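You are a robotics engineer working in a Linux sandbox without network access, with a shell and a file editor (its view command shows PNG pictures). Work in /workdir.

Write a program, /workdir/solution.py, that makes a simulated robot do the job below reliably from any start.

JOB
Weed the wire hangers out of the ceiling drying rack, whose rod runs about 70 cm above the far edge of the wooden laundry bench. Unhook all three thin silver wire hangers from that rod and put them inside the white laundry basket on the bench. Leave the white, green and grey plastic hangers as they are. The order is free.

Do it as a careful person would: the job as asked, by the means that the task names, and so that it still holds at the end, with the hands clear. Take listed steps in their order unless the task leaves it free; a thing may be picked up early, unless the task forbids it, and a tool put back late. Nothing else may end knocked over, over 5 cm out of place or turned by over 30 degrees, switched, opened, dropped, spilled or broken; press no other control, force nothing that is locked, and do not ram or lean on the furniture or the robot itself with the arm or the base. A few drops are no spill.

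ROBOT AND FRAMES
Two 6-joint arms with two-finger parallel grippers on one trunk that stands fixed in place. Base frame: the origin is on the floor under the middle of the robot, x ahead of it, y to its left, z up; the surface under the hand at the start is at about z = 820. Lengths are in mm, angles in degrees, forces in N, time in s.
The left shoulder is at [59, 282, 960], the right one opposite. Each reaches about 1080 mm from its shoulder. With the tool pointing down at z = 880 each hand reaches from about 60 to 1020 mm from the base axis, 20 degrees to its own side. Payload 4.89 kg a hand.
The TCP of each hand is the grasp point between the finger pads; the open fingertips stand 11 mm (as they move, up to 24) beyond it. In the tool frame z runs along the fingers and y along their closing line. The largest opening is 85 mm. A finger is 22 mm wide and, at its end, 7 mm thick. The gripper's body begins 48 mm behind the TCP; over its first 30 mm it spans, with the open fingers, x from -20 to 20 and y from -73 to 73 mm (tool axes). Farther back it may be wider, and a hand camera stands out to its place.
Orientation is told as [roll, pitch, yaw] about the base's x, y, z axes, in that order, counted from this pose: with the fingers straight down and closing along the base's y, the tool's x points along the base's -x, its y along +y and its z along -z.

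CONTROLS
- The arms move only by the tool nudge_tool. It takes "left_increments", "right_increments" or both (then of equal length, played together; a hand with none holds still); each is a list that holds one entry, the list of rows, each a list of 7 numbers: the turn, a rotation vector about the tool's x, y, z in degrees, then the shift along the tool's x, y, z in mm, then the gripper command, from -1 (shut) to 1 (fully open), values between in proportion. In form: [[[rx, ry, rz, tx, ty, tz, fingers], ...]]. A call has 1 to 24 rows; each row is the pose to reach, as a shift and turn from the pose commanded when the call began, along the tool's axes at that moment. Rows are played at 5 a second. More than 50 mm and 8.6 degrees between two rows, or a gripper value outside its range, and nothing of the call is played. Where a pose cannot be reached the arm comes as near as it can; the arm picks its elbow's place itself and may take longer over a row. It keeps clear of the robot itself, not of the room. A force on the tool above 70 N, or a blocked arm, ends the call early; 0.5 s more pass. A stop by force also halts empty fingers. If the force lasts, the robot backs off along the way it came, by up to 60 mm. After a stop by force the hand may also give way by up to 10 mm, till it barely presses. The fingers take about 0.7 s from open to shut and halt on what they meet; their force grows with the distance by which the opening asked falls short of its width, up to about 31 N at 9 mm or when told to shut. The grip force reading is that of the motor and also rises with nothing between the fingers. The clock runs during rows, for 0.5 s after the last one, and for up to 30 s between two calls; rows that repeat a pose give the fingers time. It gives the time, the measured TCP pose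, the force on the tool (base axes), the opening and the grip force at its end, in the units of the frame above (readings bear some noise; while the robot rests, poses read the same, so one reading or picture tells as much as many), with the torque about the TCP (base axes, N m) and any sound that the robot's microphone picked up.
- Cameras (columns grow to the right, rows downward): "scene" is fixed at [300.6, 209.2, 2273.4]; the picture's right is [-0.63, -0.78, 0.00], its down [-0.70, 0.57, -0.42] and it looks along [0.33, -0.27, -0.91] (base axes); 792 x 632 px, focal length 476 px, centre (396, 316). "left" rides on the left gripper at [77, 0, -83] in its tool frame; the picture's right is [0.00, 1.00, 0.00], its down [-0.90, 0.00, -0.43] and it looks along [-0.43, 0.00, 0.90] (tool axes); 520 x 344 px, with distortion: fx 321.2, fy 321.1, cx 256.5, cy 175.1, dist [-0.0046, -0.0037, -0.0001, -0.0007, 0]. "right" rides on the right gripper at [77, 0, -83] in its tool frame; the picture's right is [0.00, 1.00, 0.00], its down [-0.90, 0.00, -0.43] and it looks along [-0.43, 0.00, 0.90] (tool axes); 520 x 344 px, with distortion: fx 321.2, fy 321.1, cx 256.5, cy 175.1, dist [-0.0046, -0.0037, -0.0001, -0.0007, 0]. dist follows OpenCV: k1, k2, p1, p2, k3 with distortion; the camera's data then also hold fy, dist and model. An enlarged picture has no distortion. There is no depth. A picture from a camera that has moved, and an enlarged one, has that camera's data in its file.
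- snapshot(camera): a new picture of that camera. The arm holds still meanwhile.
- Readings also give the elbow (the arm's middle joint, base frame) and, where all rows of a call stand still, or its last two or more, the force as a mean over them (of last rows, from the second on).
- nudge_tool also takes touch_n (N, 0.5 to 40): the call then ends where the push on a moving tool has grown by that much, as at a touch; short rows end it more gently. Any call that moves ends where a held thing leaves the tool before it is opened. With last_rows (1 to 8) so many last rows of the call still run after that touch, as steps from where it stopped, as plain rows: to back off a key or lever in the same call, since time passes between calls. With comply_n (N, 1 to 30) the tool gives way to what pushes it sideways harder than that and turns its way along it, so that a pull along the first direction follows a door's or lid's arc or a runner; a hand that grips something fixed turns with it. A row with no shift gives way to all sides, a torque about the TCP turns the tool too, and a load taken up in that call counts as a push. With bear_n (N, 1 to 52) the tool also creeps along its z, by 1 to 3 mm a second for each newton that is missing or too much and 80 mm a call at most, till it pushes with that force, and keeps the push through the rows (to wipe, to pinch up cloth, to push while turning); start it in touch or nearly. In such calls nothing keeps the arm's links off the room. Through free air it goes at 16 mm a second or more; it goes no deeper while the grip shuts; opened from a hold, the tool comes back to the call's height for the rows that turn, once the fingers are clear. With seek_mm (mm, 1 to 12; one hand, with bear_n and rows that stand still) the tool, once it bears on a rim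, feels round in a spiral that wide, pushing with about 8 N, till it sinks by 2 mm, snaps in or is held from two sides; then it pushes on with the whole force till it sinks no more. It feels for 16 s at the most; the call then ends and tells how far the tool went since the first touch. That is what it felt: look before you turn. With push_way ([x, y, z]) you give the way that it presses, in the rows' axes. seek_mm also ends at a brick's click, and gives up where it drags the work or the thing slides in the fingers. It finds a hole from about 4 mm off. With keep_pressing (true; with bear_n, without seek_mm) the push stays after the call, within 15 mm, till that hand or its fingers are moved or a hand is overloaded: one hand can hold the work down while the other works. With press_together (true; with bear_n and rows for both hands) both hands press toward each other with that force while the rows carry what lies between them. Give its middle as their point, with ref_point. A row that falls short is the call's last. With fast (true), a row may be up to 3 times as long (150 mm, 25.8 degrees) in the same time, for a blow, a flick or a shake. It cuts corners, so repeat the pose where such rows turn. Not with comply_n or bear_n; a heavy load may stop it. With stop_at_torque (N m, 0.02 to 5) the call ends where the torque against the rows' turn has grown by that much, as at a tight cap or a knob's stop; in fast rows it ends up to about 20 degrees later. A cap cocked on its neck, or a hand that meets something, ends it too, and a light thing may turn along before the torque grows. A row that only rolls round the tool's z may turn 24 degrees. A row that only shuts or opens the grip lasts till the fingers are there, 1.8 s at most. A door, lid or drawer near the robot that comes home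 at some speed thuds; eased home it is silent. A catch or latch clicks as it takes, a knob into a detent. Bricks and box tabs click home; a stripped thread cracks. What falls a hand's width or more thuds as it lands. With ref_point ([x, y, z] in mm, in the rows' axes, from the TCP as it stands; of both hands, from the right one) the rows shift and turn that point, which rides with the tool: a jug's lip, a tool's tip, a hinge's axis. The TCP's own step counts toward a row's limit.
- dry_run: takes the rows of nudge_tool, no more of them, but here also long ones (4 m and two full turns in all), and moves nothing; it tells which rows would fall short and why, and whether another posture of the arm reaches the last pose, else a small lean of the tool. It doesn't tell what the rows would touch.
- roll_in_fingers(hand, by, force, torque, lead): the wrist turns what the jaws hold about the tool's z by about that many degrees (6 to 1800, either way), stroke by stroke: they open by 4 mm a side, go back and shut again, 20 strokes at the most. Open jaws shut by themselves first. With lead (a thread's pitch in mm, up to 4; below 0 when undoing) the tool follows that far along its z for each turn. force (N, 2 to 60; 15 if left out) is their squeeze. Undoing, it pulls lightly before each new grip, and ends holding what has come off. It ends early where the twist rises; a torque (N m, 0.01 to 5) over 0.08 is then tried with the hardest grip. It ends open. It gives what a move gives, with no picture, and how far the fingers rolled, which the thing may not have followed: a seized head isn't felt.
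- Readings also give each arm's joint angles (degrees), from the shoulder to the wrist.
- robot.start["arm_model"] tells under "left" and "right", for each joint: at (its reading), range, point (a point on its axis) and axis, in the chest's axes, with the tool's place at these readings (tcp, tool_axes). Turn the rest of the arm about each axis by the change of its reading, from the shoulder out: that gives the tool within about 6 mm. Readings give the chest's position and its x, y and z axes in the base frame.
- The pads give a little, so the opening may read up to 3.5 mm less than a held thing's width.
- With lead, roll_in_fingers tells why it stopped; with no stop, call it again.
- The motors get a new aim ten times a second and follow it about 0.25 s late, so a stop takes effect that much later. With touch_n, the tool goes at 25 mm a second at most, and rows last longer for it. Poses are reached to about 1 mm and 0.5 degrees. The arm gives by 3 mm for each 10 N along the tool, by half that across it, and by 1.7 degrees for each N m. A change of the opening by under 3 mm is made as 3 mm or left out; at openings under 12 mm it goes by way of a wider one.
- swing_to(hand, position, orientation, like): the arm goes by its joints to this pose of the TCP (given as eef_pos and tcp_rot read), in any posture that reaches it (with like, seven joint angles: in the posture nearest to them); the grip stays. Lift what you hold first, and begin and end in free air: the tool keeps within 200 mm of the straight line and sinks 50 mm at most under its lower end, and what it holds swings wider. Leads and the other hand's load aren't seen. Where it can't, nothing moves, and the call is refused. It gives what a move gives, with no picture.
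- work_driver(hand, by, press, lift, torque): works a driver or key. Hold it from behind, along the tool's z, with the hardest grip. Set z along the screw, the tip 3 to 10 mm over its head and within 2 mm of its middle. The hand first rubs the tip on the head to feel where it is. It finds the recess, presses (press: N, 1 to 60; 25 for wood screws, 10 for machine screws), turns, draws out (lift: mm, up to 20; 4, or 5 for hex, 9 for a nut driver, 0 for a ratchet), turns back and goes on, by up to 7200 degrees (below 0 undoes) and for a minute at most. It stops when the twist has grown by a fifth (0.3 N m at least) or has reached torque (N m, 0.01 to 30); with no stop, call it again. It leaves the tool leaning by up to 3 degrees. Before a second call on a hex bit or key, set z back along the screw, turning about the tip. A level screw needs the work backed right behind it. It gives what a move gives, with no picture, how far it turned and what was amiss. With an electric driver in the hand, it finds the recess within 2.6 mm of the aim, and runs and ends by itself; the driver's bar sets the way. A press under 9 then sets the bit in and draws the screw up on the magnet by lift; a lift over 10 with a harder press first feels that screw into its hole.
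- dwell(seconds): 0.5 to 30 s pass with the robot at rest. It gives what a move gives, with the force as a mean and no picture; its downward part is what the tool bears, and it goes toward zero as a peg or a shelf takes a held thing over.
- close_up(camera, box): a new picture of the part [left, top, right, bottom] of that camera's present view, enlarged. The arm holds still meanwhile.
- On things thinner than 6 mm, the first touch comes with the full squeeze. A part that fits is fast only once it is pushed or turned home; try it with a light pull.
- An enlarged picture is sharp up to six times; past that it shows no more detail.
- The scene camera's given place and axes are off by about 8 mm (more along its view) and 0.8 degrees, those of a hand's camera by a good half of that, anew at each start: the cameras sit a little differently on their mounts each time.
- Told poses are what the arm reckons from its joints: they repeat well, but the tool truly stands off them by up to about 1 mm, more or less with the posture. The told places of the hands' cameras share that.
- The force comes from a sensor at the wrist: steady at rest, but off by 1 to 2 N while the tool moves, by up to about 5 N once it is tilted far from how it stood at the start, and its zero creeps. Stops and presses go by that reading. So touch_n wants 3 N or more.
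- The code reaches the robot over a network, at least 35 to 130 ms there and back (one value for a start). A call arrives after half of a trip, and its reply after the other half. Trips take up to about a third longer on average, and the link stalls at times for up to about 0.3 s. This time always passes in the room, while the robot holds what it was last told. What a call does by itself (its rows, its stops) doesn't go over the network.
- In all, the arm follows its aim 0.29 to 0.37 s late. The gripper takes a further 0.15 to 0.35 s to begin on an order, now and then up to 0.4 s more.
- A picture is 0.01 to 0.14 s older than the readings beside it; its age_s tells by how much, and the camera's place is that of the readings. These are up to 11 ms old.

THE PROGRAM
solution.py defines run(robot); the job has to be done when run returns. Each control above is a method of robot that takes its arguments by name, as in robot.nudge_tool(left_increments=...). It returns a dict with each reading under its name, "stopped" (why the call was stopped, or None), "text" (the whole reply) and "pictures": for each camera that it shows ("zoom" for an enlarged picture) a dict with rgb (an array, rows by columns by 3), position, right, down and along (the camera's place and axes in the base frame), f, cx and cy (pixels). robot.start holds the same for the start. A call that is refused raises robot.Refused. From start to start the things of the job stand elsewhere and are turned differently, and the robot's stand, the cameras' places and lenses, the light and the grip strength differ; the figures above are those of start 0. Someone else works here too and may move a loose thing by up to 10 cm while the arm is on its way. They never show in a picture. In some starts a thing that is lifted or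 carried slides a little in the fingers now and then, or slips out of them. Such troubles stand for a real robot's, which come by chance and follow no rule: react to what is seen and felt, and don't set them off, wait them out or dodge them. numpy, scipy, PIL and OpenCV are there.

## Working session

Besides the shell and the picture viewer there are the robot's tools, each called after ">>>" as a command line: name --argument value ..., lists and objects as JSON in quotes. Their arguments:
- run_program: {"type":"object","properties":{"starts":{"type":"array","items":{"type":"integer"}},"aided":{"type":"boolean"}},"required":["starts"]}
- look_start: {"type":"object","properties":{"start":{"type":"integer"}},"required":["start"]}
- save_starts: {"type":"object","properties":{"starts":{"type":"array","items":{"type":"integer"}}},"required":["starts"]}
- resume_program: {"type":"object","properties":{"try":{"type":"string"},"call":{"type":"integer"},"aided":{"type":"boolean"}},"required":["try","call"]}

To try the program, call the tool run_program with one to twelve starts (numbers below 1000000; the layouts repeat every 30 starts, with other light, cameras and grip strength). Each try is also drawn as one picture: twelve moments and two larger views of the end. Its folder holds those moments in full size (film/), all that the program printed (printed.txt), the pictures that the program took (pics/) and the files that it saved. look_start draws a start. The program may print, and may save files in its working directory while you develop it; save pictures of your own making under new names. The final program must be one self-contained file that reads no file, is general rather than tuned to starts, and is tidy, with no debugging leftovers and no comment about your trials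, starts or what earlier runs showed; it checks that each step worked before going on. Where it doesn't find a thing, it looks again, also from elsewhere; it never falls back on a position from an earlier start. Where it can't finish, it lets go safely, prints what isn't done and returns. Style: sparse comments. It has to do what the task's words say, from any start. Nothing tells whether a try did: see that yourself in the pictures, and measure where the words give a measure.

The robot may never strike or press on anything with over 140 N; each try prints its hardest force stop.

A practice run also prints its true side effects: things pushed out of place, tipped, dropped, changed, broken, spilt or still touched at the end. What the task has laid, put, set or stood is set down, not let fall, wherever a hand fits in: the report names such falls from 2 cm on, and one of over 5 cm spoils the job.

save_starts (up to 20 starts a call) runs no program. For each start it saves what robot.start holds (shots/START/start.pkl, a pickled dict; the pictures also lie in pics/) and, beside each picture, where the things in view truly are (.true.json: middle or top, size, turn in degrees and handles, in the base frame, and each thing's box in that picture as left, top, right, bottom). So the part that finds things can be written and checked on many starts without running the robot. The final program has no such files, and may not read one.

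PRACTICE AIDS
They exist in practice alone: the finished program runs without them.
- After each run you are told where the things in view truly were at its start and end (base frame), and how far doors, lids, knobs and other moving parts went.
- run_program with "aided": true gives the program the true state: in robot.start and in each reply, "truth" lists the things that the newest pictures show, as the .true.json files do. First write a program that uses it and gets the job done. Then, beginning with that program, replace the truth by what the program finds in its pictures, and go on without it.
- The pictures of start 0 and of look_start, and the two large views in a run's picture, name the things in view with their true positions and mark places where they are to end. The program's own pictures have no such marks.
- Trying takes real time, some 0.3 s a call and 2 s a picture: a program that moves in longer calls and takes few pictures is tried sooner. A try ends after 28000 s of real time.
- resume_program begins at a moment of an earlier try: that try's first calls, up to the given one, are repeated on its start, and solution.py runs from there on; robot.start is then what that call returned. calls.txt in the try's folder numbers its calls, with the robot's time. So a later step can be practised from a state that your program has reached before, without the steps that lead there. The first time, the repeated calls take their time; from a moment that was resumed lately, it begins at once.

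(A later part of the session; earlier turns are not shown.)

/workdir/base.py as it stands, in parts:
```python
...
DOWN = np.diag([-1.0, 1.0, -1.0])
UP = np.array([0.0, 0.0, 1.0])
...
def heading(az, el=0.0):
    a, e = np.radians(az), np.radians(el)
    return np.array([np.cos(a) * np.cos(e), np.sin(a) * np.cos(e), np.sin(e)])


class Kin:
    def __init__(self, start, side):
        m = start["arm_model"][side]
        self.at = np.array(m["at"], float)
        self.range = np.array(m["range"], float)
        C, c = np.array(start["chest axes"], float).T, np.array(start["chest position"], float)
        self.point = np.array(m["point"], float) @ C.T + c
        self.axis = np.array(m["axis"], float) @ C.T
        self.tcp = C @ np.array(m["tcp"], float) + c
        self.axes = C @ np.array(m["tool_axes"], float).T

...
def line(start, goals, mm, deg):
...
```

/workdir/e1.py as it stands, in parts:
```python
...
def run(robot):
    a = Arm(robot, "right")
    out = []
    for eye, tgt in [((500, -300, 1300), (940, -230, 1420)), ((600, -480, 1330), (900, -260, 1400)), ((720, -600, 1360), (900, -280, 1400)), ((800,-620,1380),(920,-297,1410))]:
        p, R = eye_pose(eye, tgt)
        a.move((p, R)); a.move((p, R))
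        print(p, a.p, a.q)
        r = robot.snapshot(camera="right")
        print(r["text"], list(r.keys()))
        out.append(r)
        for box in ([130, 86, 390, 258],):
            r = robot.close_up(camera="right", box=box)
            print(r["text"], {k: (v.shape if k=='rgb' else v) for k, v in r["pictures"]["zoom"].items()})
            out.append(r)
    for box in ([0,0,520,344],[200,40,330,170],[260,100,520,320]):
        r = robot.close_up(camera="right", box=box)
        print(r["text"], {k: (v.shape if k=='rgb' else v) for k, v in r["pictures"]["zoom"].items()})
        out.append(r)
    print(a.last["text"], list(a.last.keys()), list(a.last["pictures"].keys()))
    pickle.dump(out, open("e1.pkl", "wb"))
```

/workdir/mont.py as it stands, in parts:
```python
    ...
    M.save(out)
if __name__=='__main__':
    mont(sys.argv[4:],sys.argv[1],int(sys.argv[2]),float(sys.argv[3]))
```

View /workdir/v/a.png

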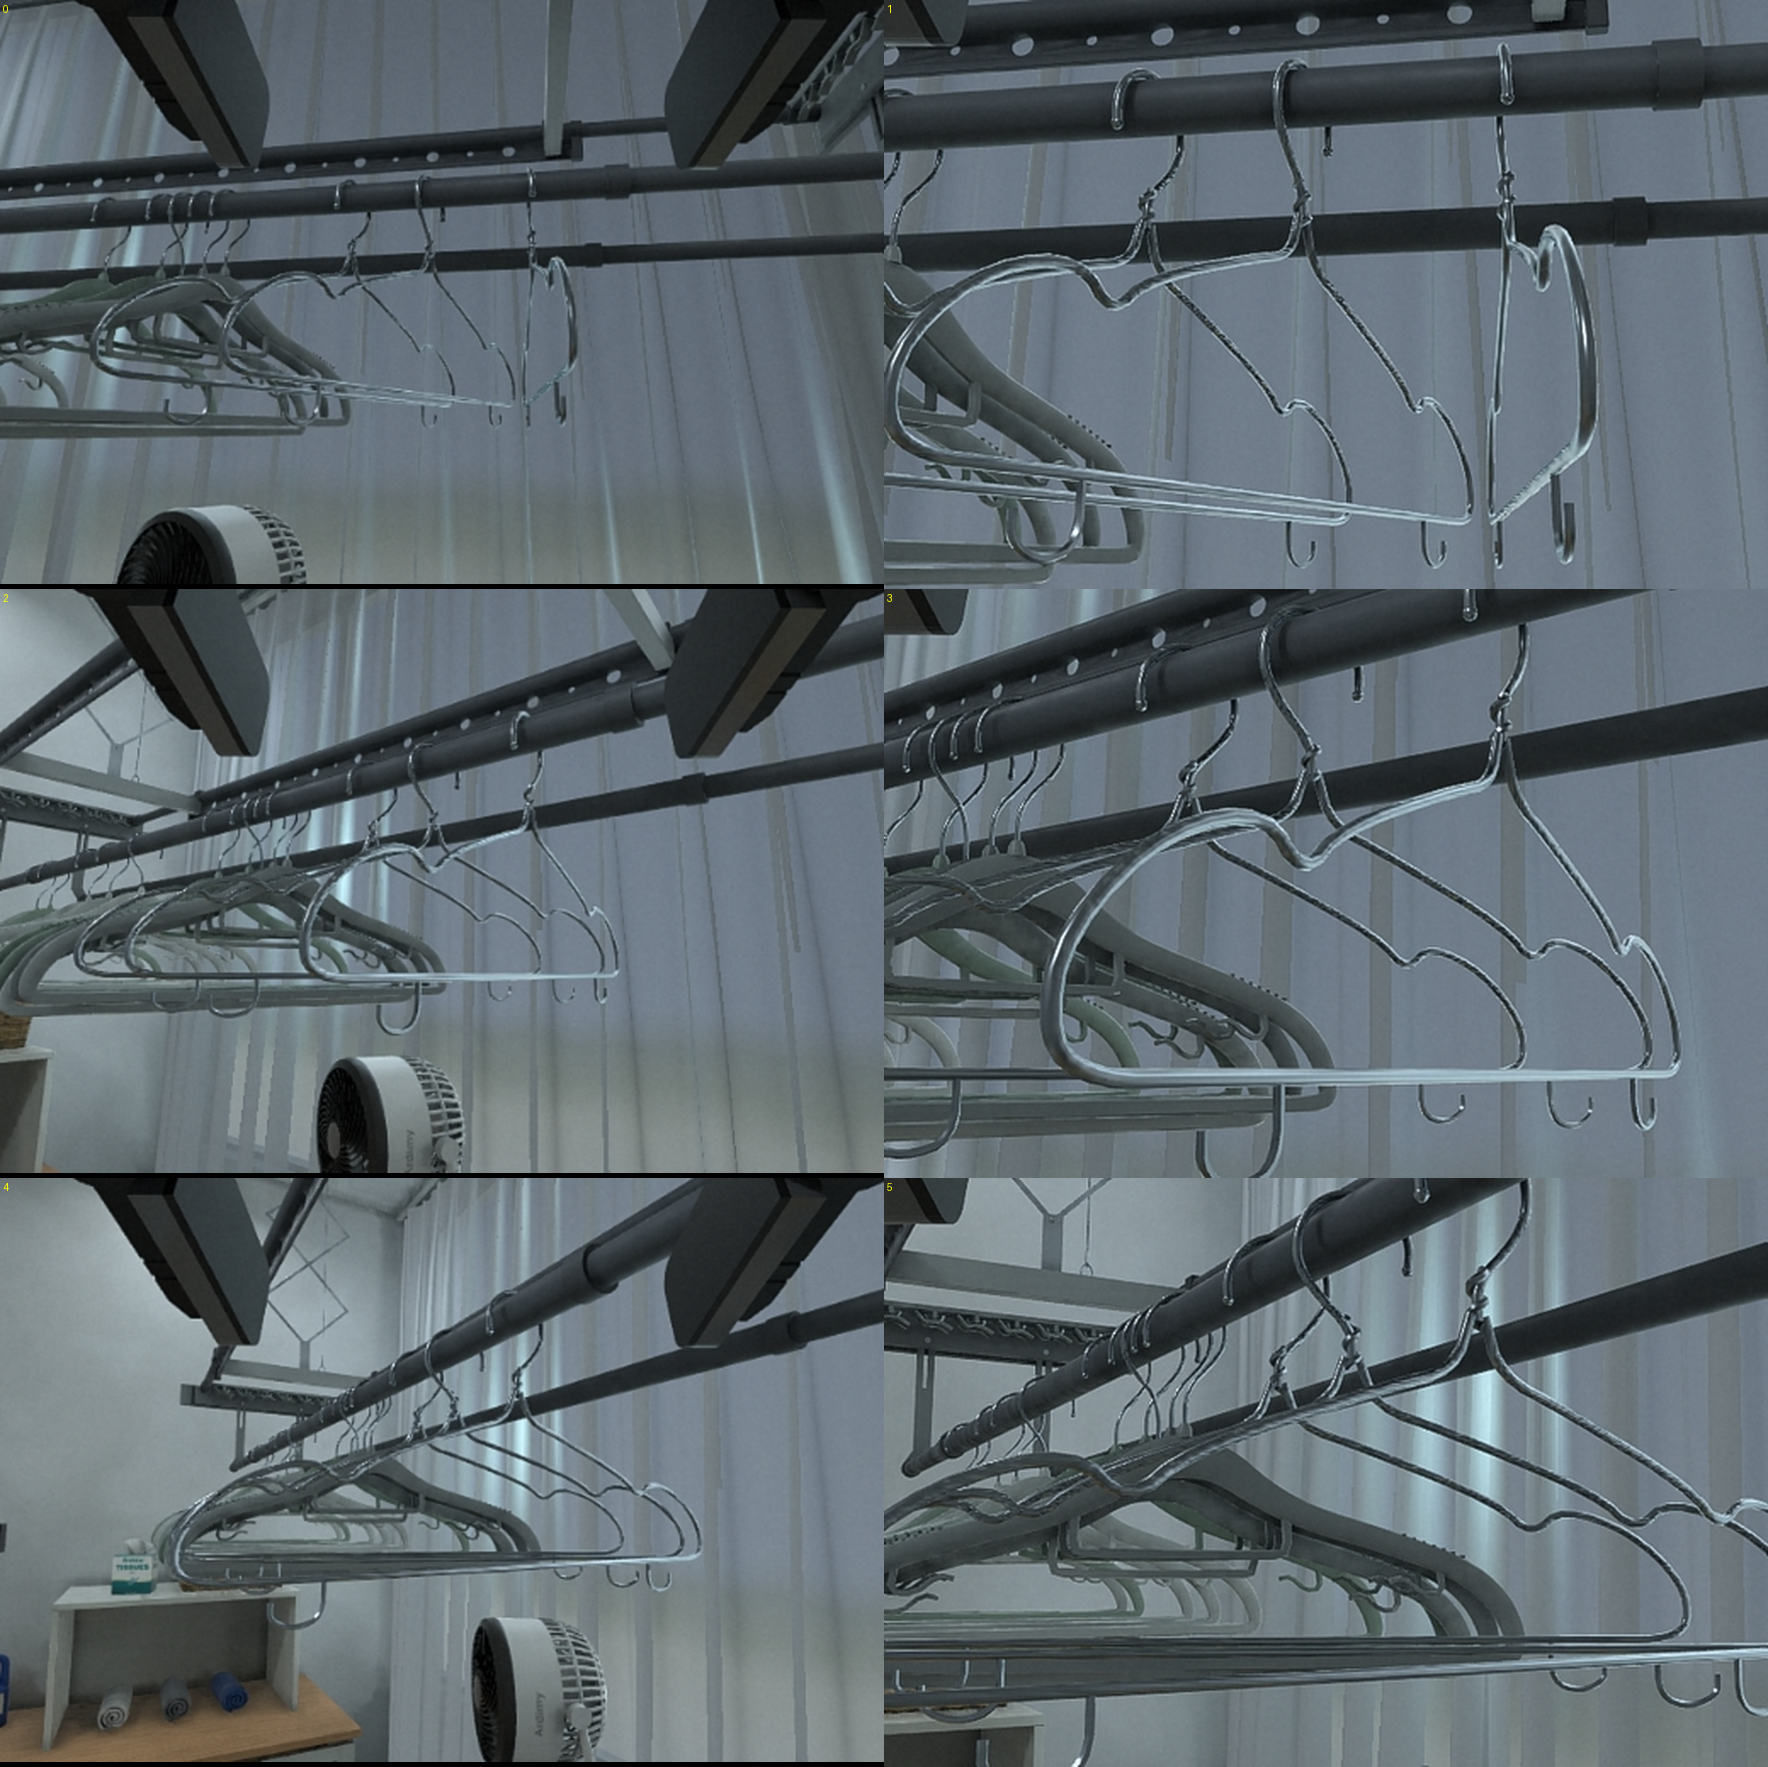

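```bash
cd /workdir; cat > t2.py <<'E'
from base import *
import pickle,sys
o=pickle.load(open('runs/003_start3/e1.pkl','rb'))
pics=[list(r['pictures'].values())[0] for r in o]
def proj(c,P):
    d=P-c['position']; z=d@c['along']
    return c['cx']+c['f']*(d@c['right'])/z, c['cy']+c['f']*(d@c['down'])/z
S=3.6
def rect(c,y,yaw):
    u,z=np.meshgrid(np.arange(-230,230,1/S),np.arange(1535,1285,-1/S))
    P=np.array([940,y,0])+u[...,None]*heading(yaw)+z[...,None]*UP
    a,b=proj(c,P)
    im=cv2.remap(c['rgb'],(a-.5).astype('f4'),(b-.5).astype('f4'),cv2.INTER_CUBIC)
    im=cv2.convertScaleAbs(im,alpha=1.4)
    ov=im.copy()
    for g in range(-220,230,20):
        cv2.line(ov,(int((g+230)*S),0),(int((g+230)*S),2000),(255,255,0),1); cv2.putText(im,str(g),(int((g+230)*S),12),0,.45,(255,0,0))
    for g in range(1300,1535,20):
        cv2.line(ov,(0,int((1535-g)*S)),(3000,int((1535-g)*S)),(255,255,0),1); cv2.putText(im,str(g),(0,int((1535-g)*S)),0,.45,(255,0,0))
    return cv2.addWeighted(im,.75,ov,.25,0)
if __name__=='__main__':
    cv2.imwrite('v/a.png',np.vstack([rect(pics[i],-297,4) for i in (6,3)])[...,::-1])
E
python3 t2.py
```

```text
(no output)
```

View /workdir/v/a.png

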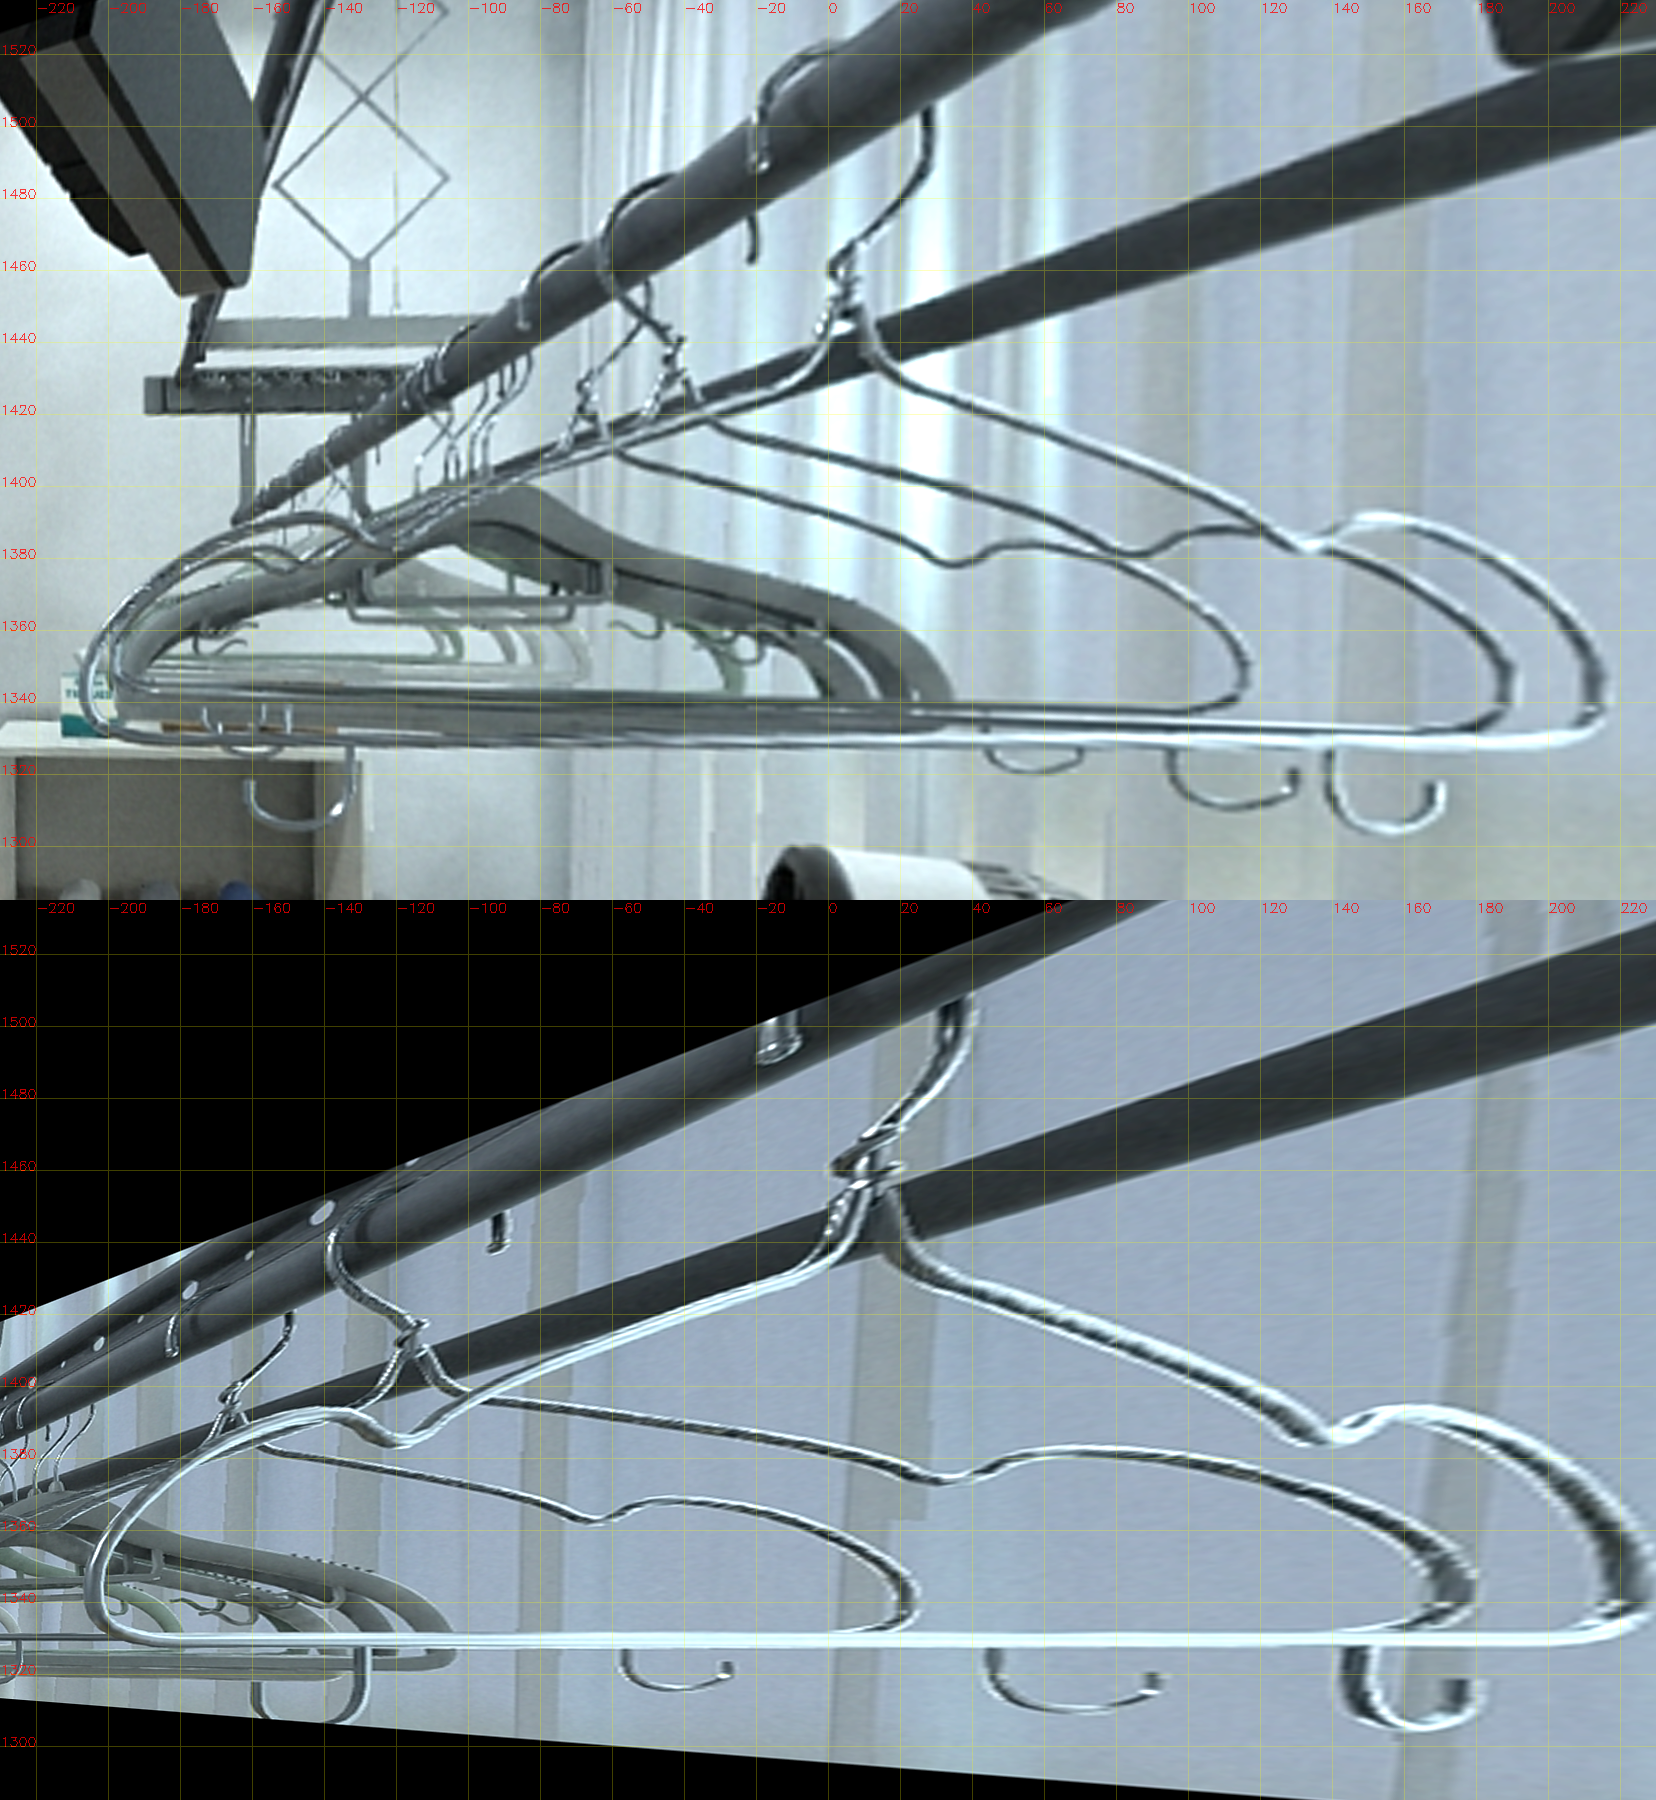

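```bash
cd /workdir; cat > t3.py <<'E'
from base import *
import pickle,json
from t2 import proj
def truth(s):
    T={}
    for c in ('scene','left','right'):
        for x in json.load(open(f'shots/{s}/pics/000_{c}.true.json'))['things']:
            T[(x['name'],tuple(x['centre']))]=x
    return list(T.values())
S=1.2
def rect(c,b,z):
    u,v=np.meshgrid(np.arange(-340,340,1/S),np.arange(240,-240,-1/S))
    P=np.array([*b['centre'][:2],z])+u[...,None]*heading(b['yaw'])+v[...,None]*heading(b['yaw']+90)
    a,bb=proj(c,P)
    im=cv2.remap(c['rgb'],(a-.5).astype('f4'),(bb-.5).astype('f4'),cv2.INTER_CUBIC)
    ov=im.copy()
    for g in range(-300,340,50):
        cv2.line(ov,(int((g+340)*S),0),(int((g+340)*S),2000),(255,255,0),1); cv2.putText(im,str(g),(int((g+340)*S),12),0,.45,(255,0,0))
    for g in range(-200,240,50):
        cv2.line(ov,(0,int((240-g)*S)),(3000,int((240-g)*S)),(255,255,0),1); cv2.putText(im,str(g),(0,int((240-g)*S)),0,.45,(255,0,0))
    return cv2.addWeighted(im,.75,ov,.25,0)
if __name__=='__main__':
  rows=[]
  for s in (17,12):
    d=pickle.load(open(f'shots/{s}/start.pkl','rb'));b=[x for x in truth(s) if 'laundry' in x['name']][0]
    rows.append(np.hstack([rect(d['pictures']['scene'],b,z) for z in (1090,827)]))
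  cv2.imwrite('v/a.png',np.vstack(rows)[...,::-1])
E
python3 t3.py
```

```text
(no output)
```

View /workdir/v/a.png

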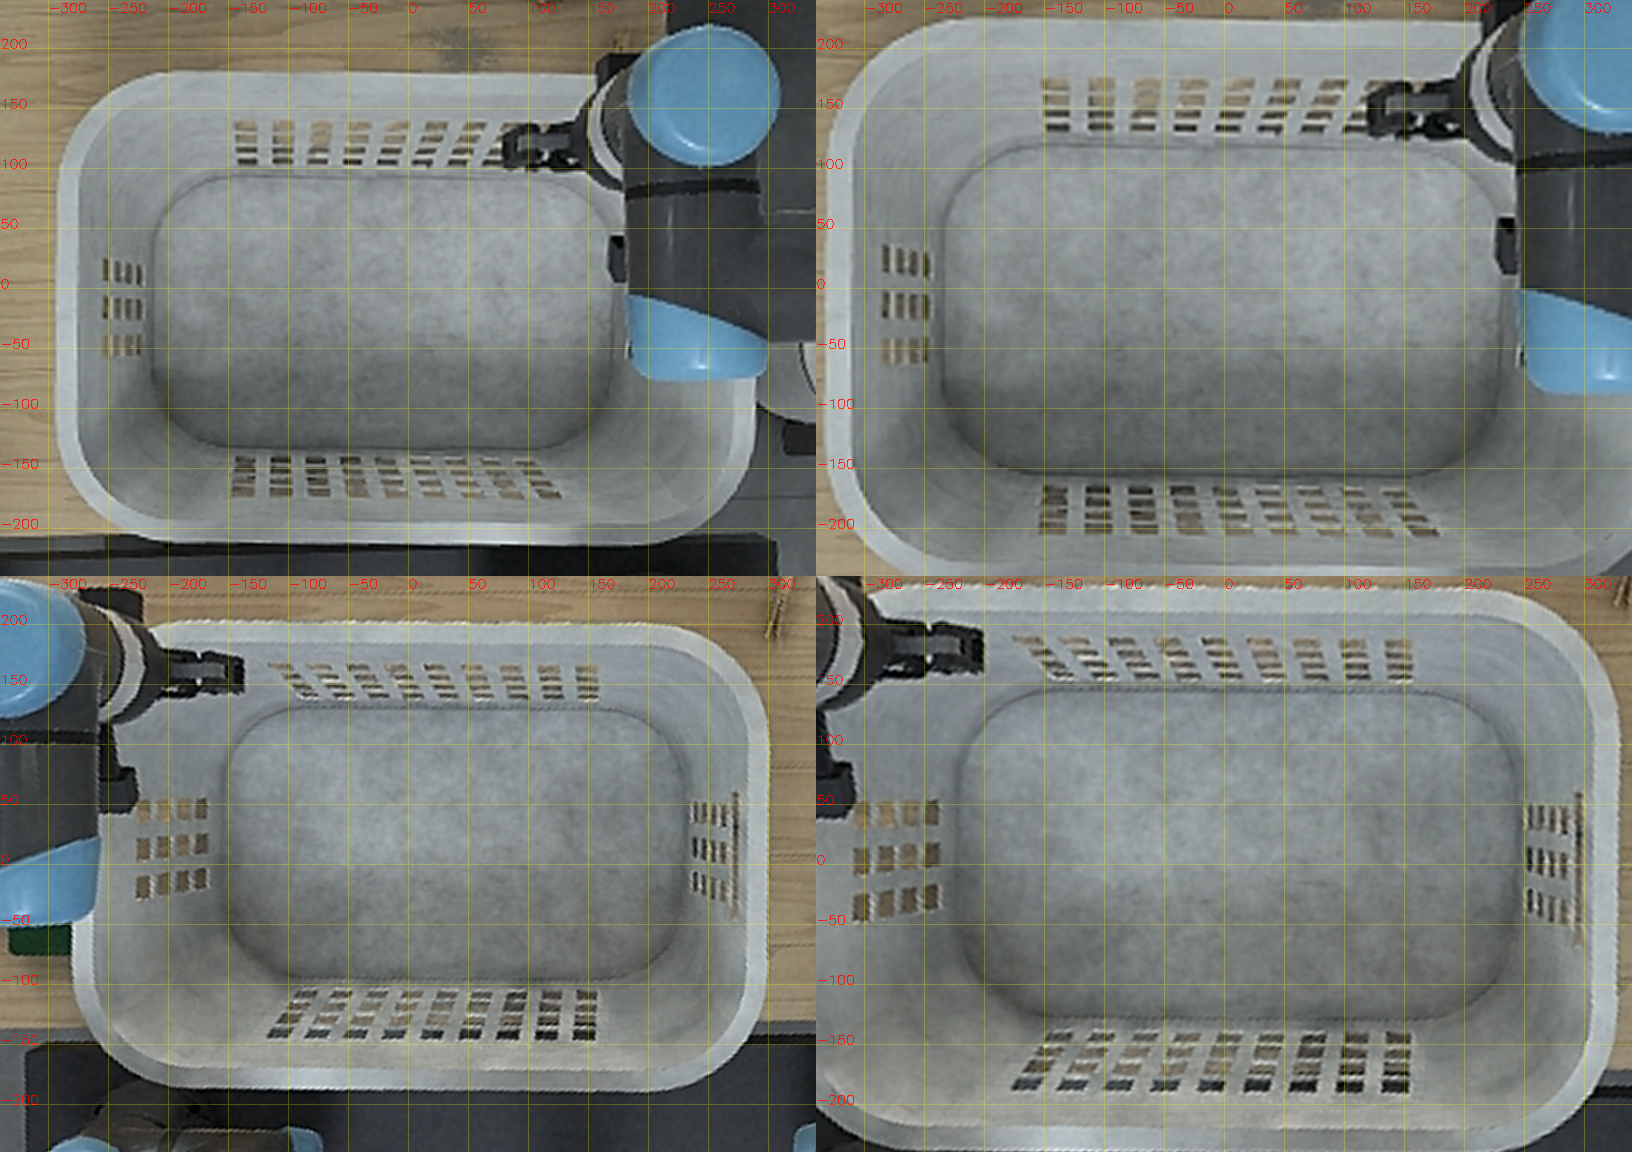

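```bash
cd /workdir; cat > t4.py <<'E'
from base import *
import pickle
from t2 import proj
ims=[]
for s in range(8):
    d=pickle.load(open(f'shots/{s}/start.pkl','rb'))
    side='left' if s%2 else 'right'
    c=d['pictures'][side]
    R=Rot.from_euler('xyz',d[side+'_tcp_rot'],degrees=True).as_matrix()@DOWN;p=np.array(d[side+'_eef_pos'])
    print(R.T@(c['position']-p), R.T@c['along'])
    im=cv2.resize(c['rgb'],None,fx=1.8,fy=1.8,interpolation=cv2.INTER_CUBIC)
    im=(255*(im/255.)**.6).astype('u1')
    for x in (-11,11):
        for y in (-42.5,42.5,-49.5,49.5):
            u,v=proj(c,p+R@[x,y,11]); cv2.circle(im,(int(u*1.8),int(v*1.8)),2,(255,0,0),-1)
    ims.append(im[340:])
cv2.imwrite('v/a.png',np.vstack([np.hstack(ims[i:i+2]) for i in range(0,8,2)])[...,::-1])
E
python3 t4.py
```

```text
[ 76.6  -0.3 -82.6] [-4.305e-01 -5.000e-04  9.026e-01]
[ 75.69953564   0.33212105 -83.2       ] [-4.31999167e-01 -8.53981702e-04  9.01900000e-01]
[ 76.70075584  -0.2221424  -82.50051337] [-0.43120598  0.00147277  0.90220394]
[ 75.4   0.5 -83. ] [-4.294e-01 -1.000e-04  9.031e-01]
[ 76.5  -0.2 -82.6] [-0.4306 -0.0014  0.9025]
[ 78.4   0.4 -81.8] [-0.4327  0.      0.9015]
[ 7.66446292e+01 -7.77979617e-02 -8.26663460e+01] [-4.29479964e-01  1.22953480e-04  9.03052953e-01]
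[ 75.5   0.5 -83.3] [-4.306e-01  7.000e-04  9.026e-01]
```

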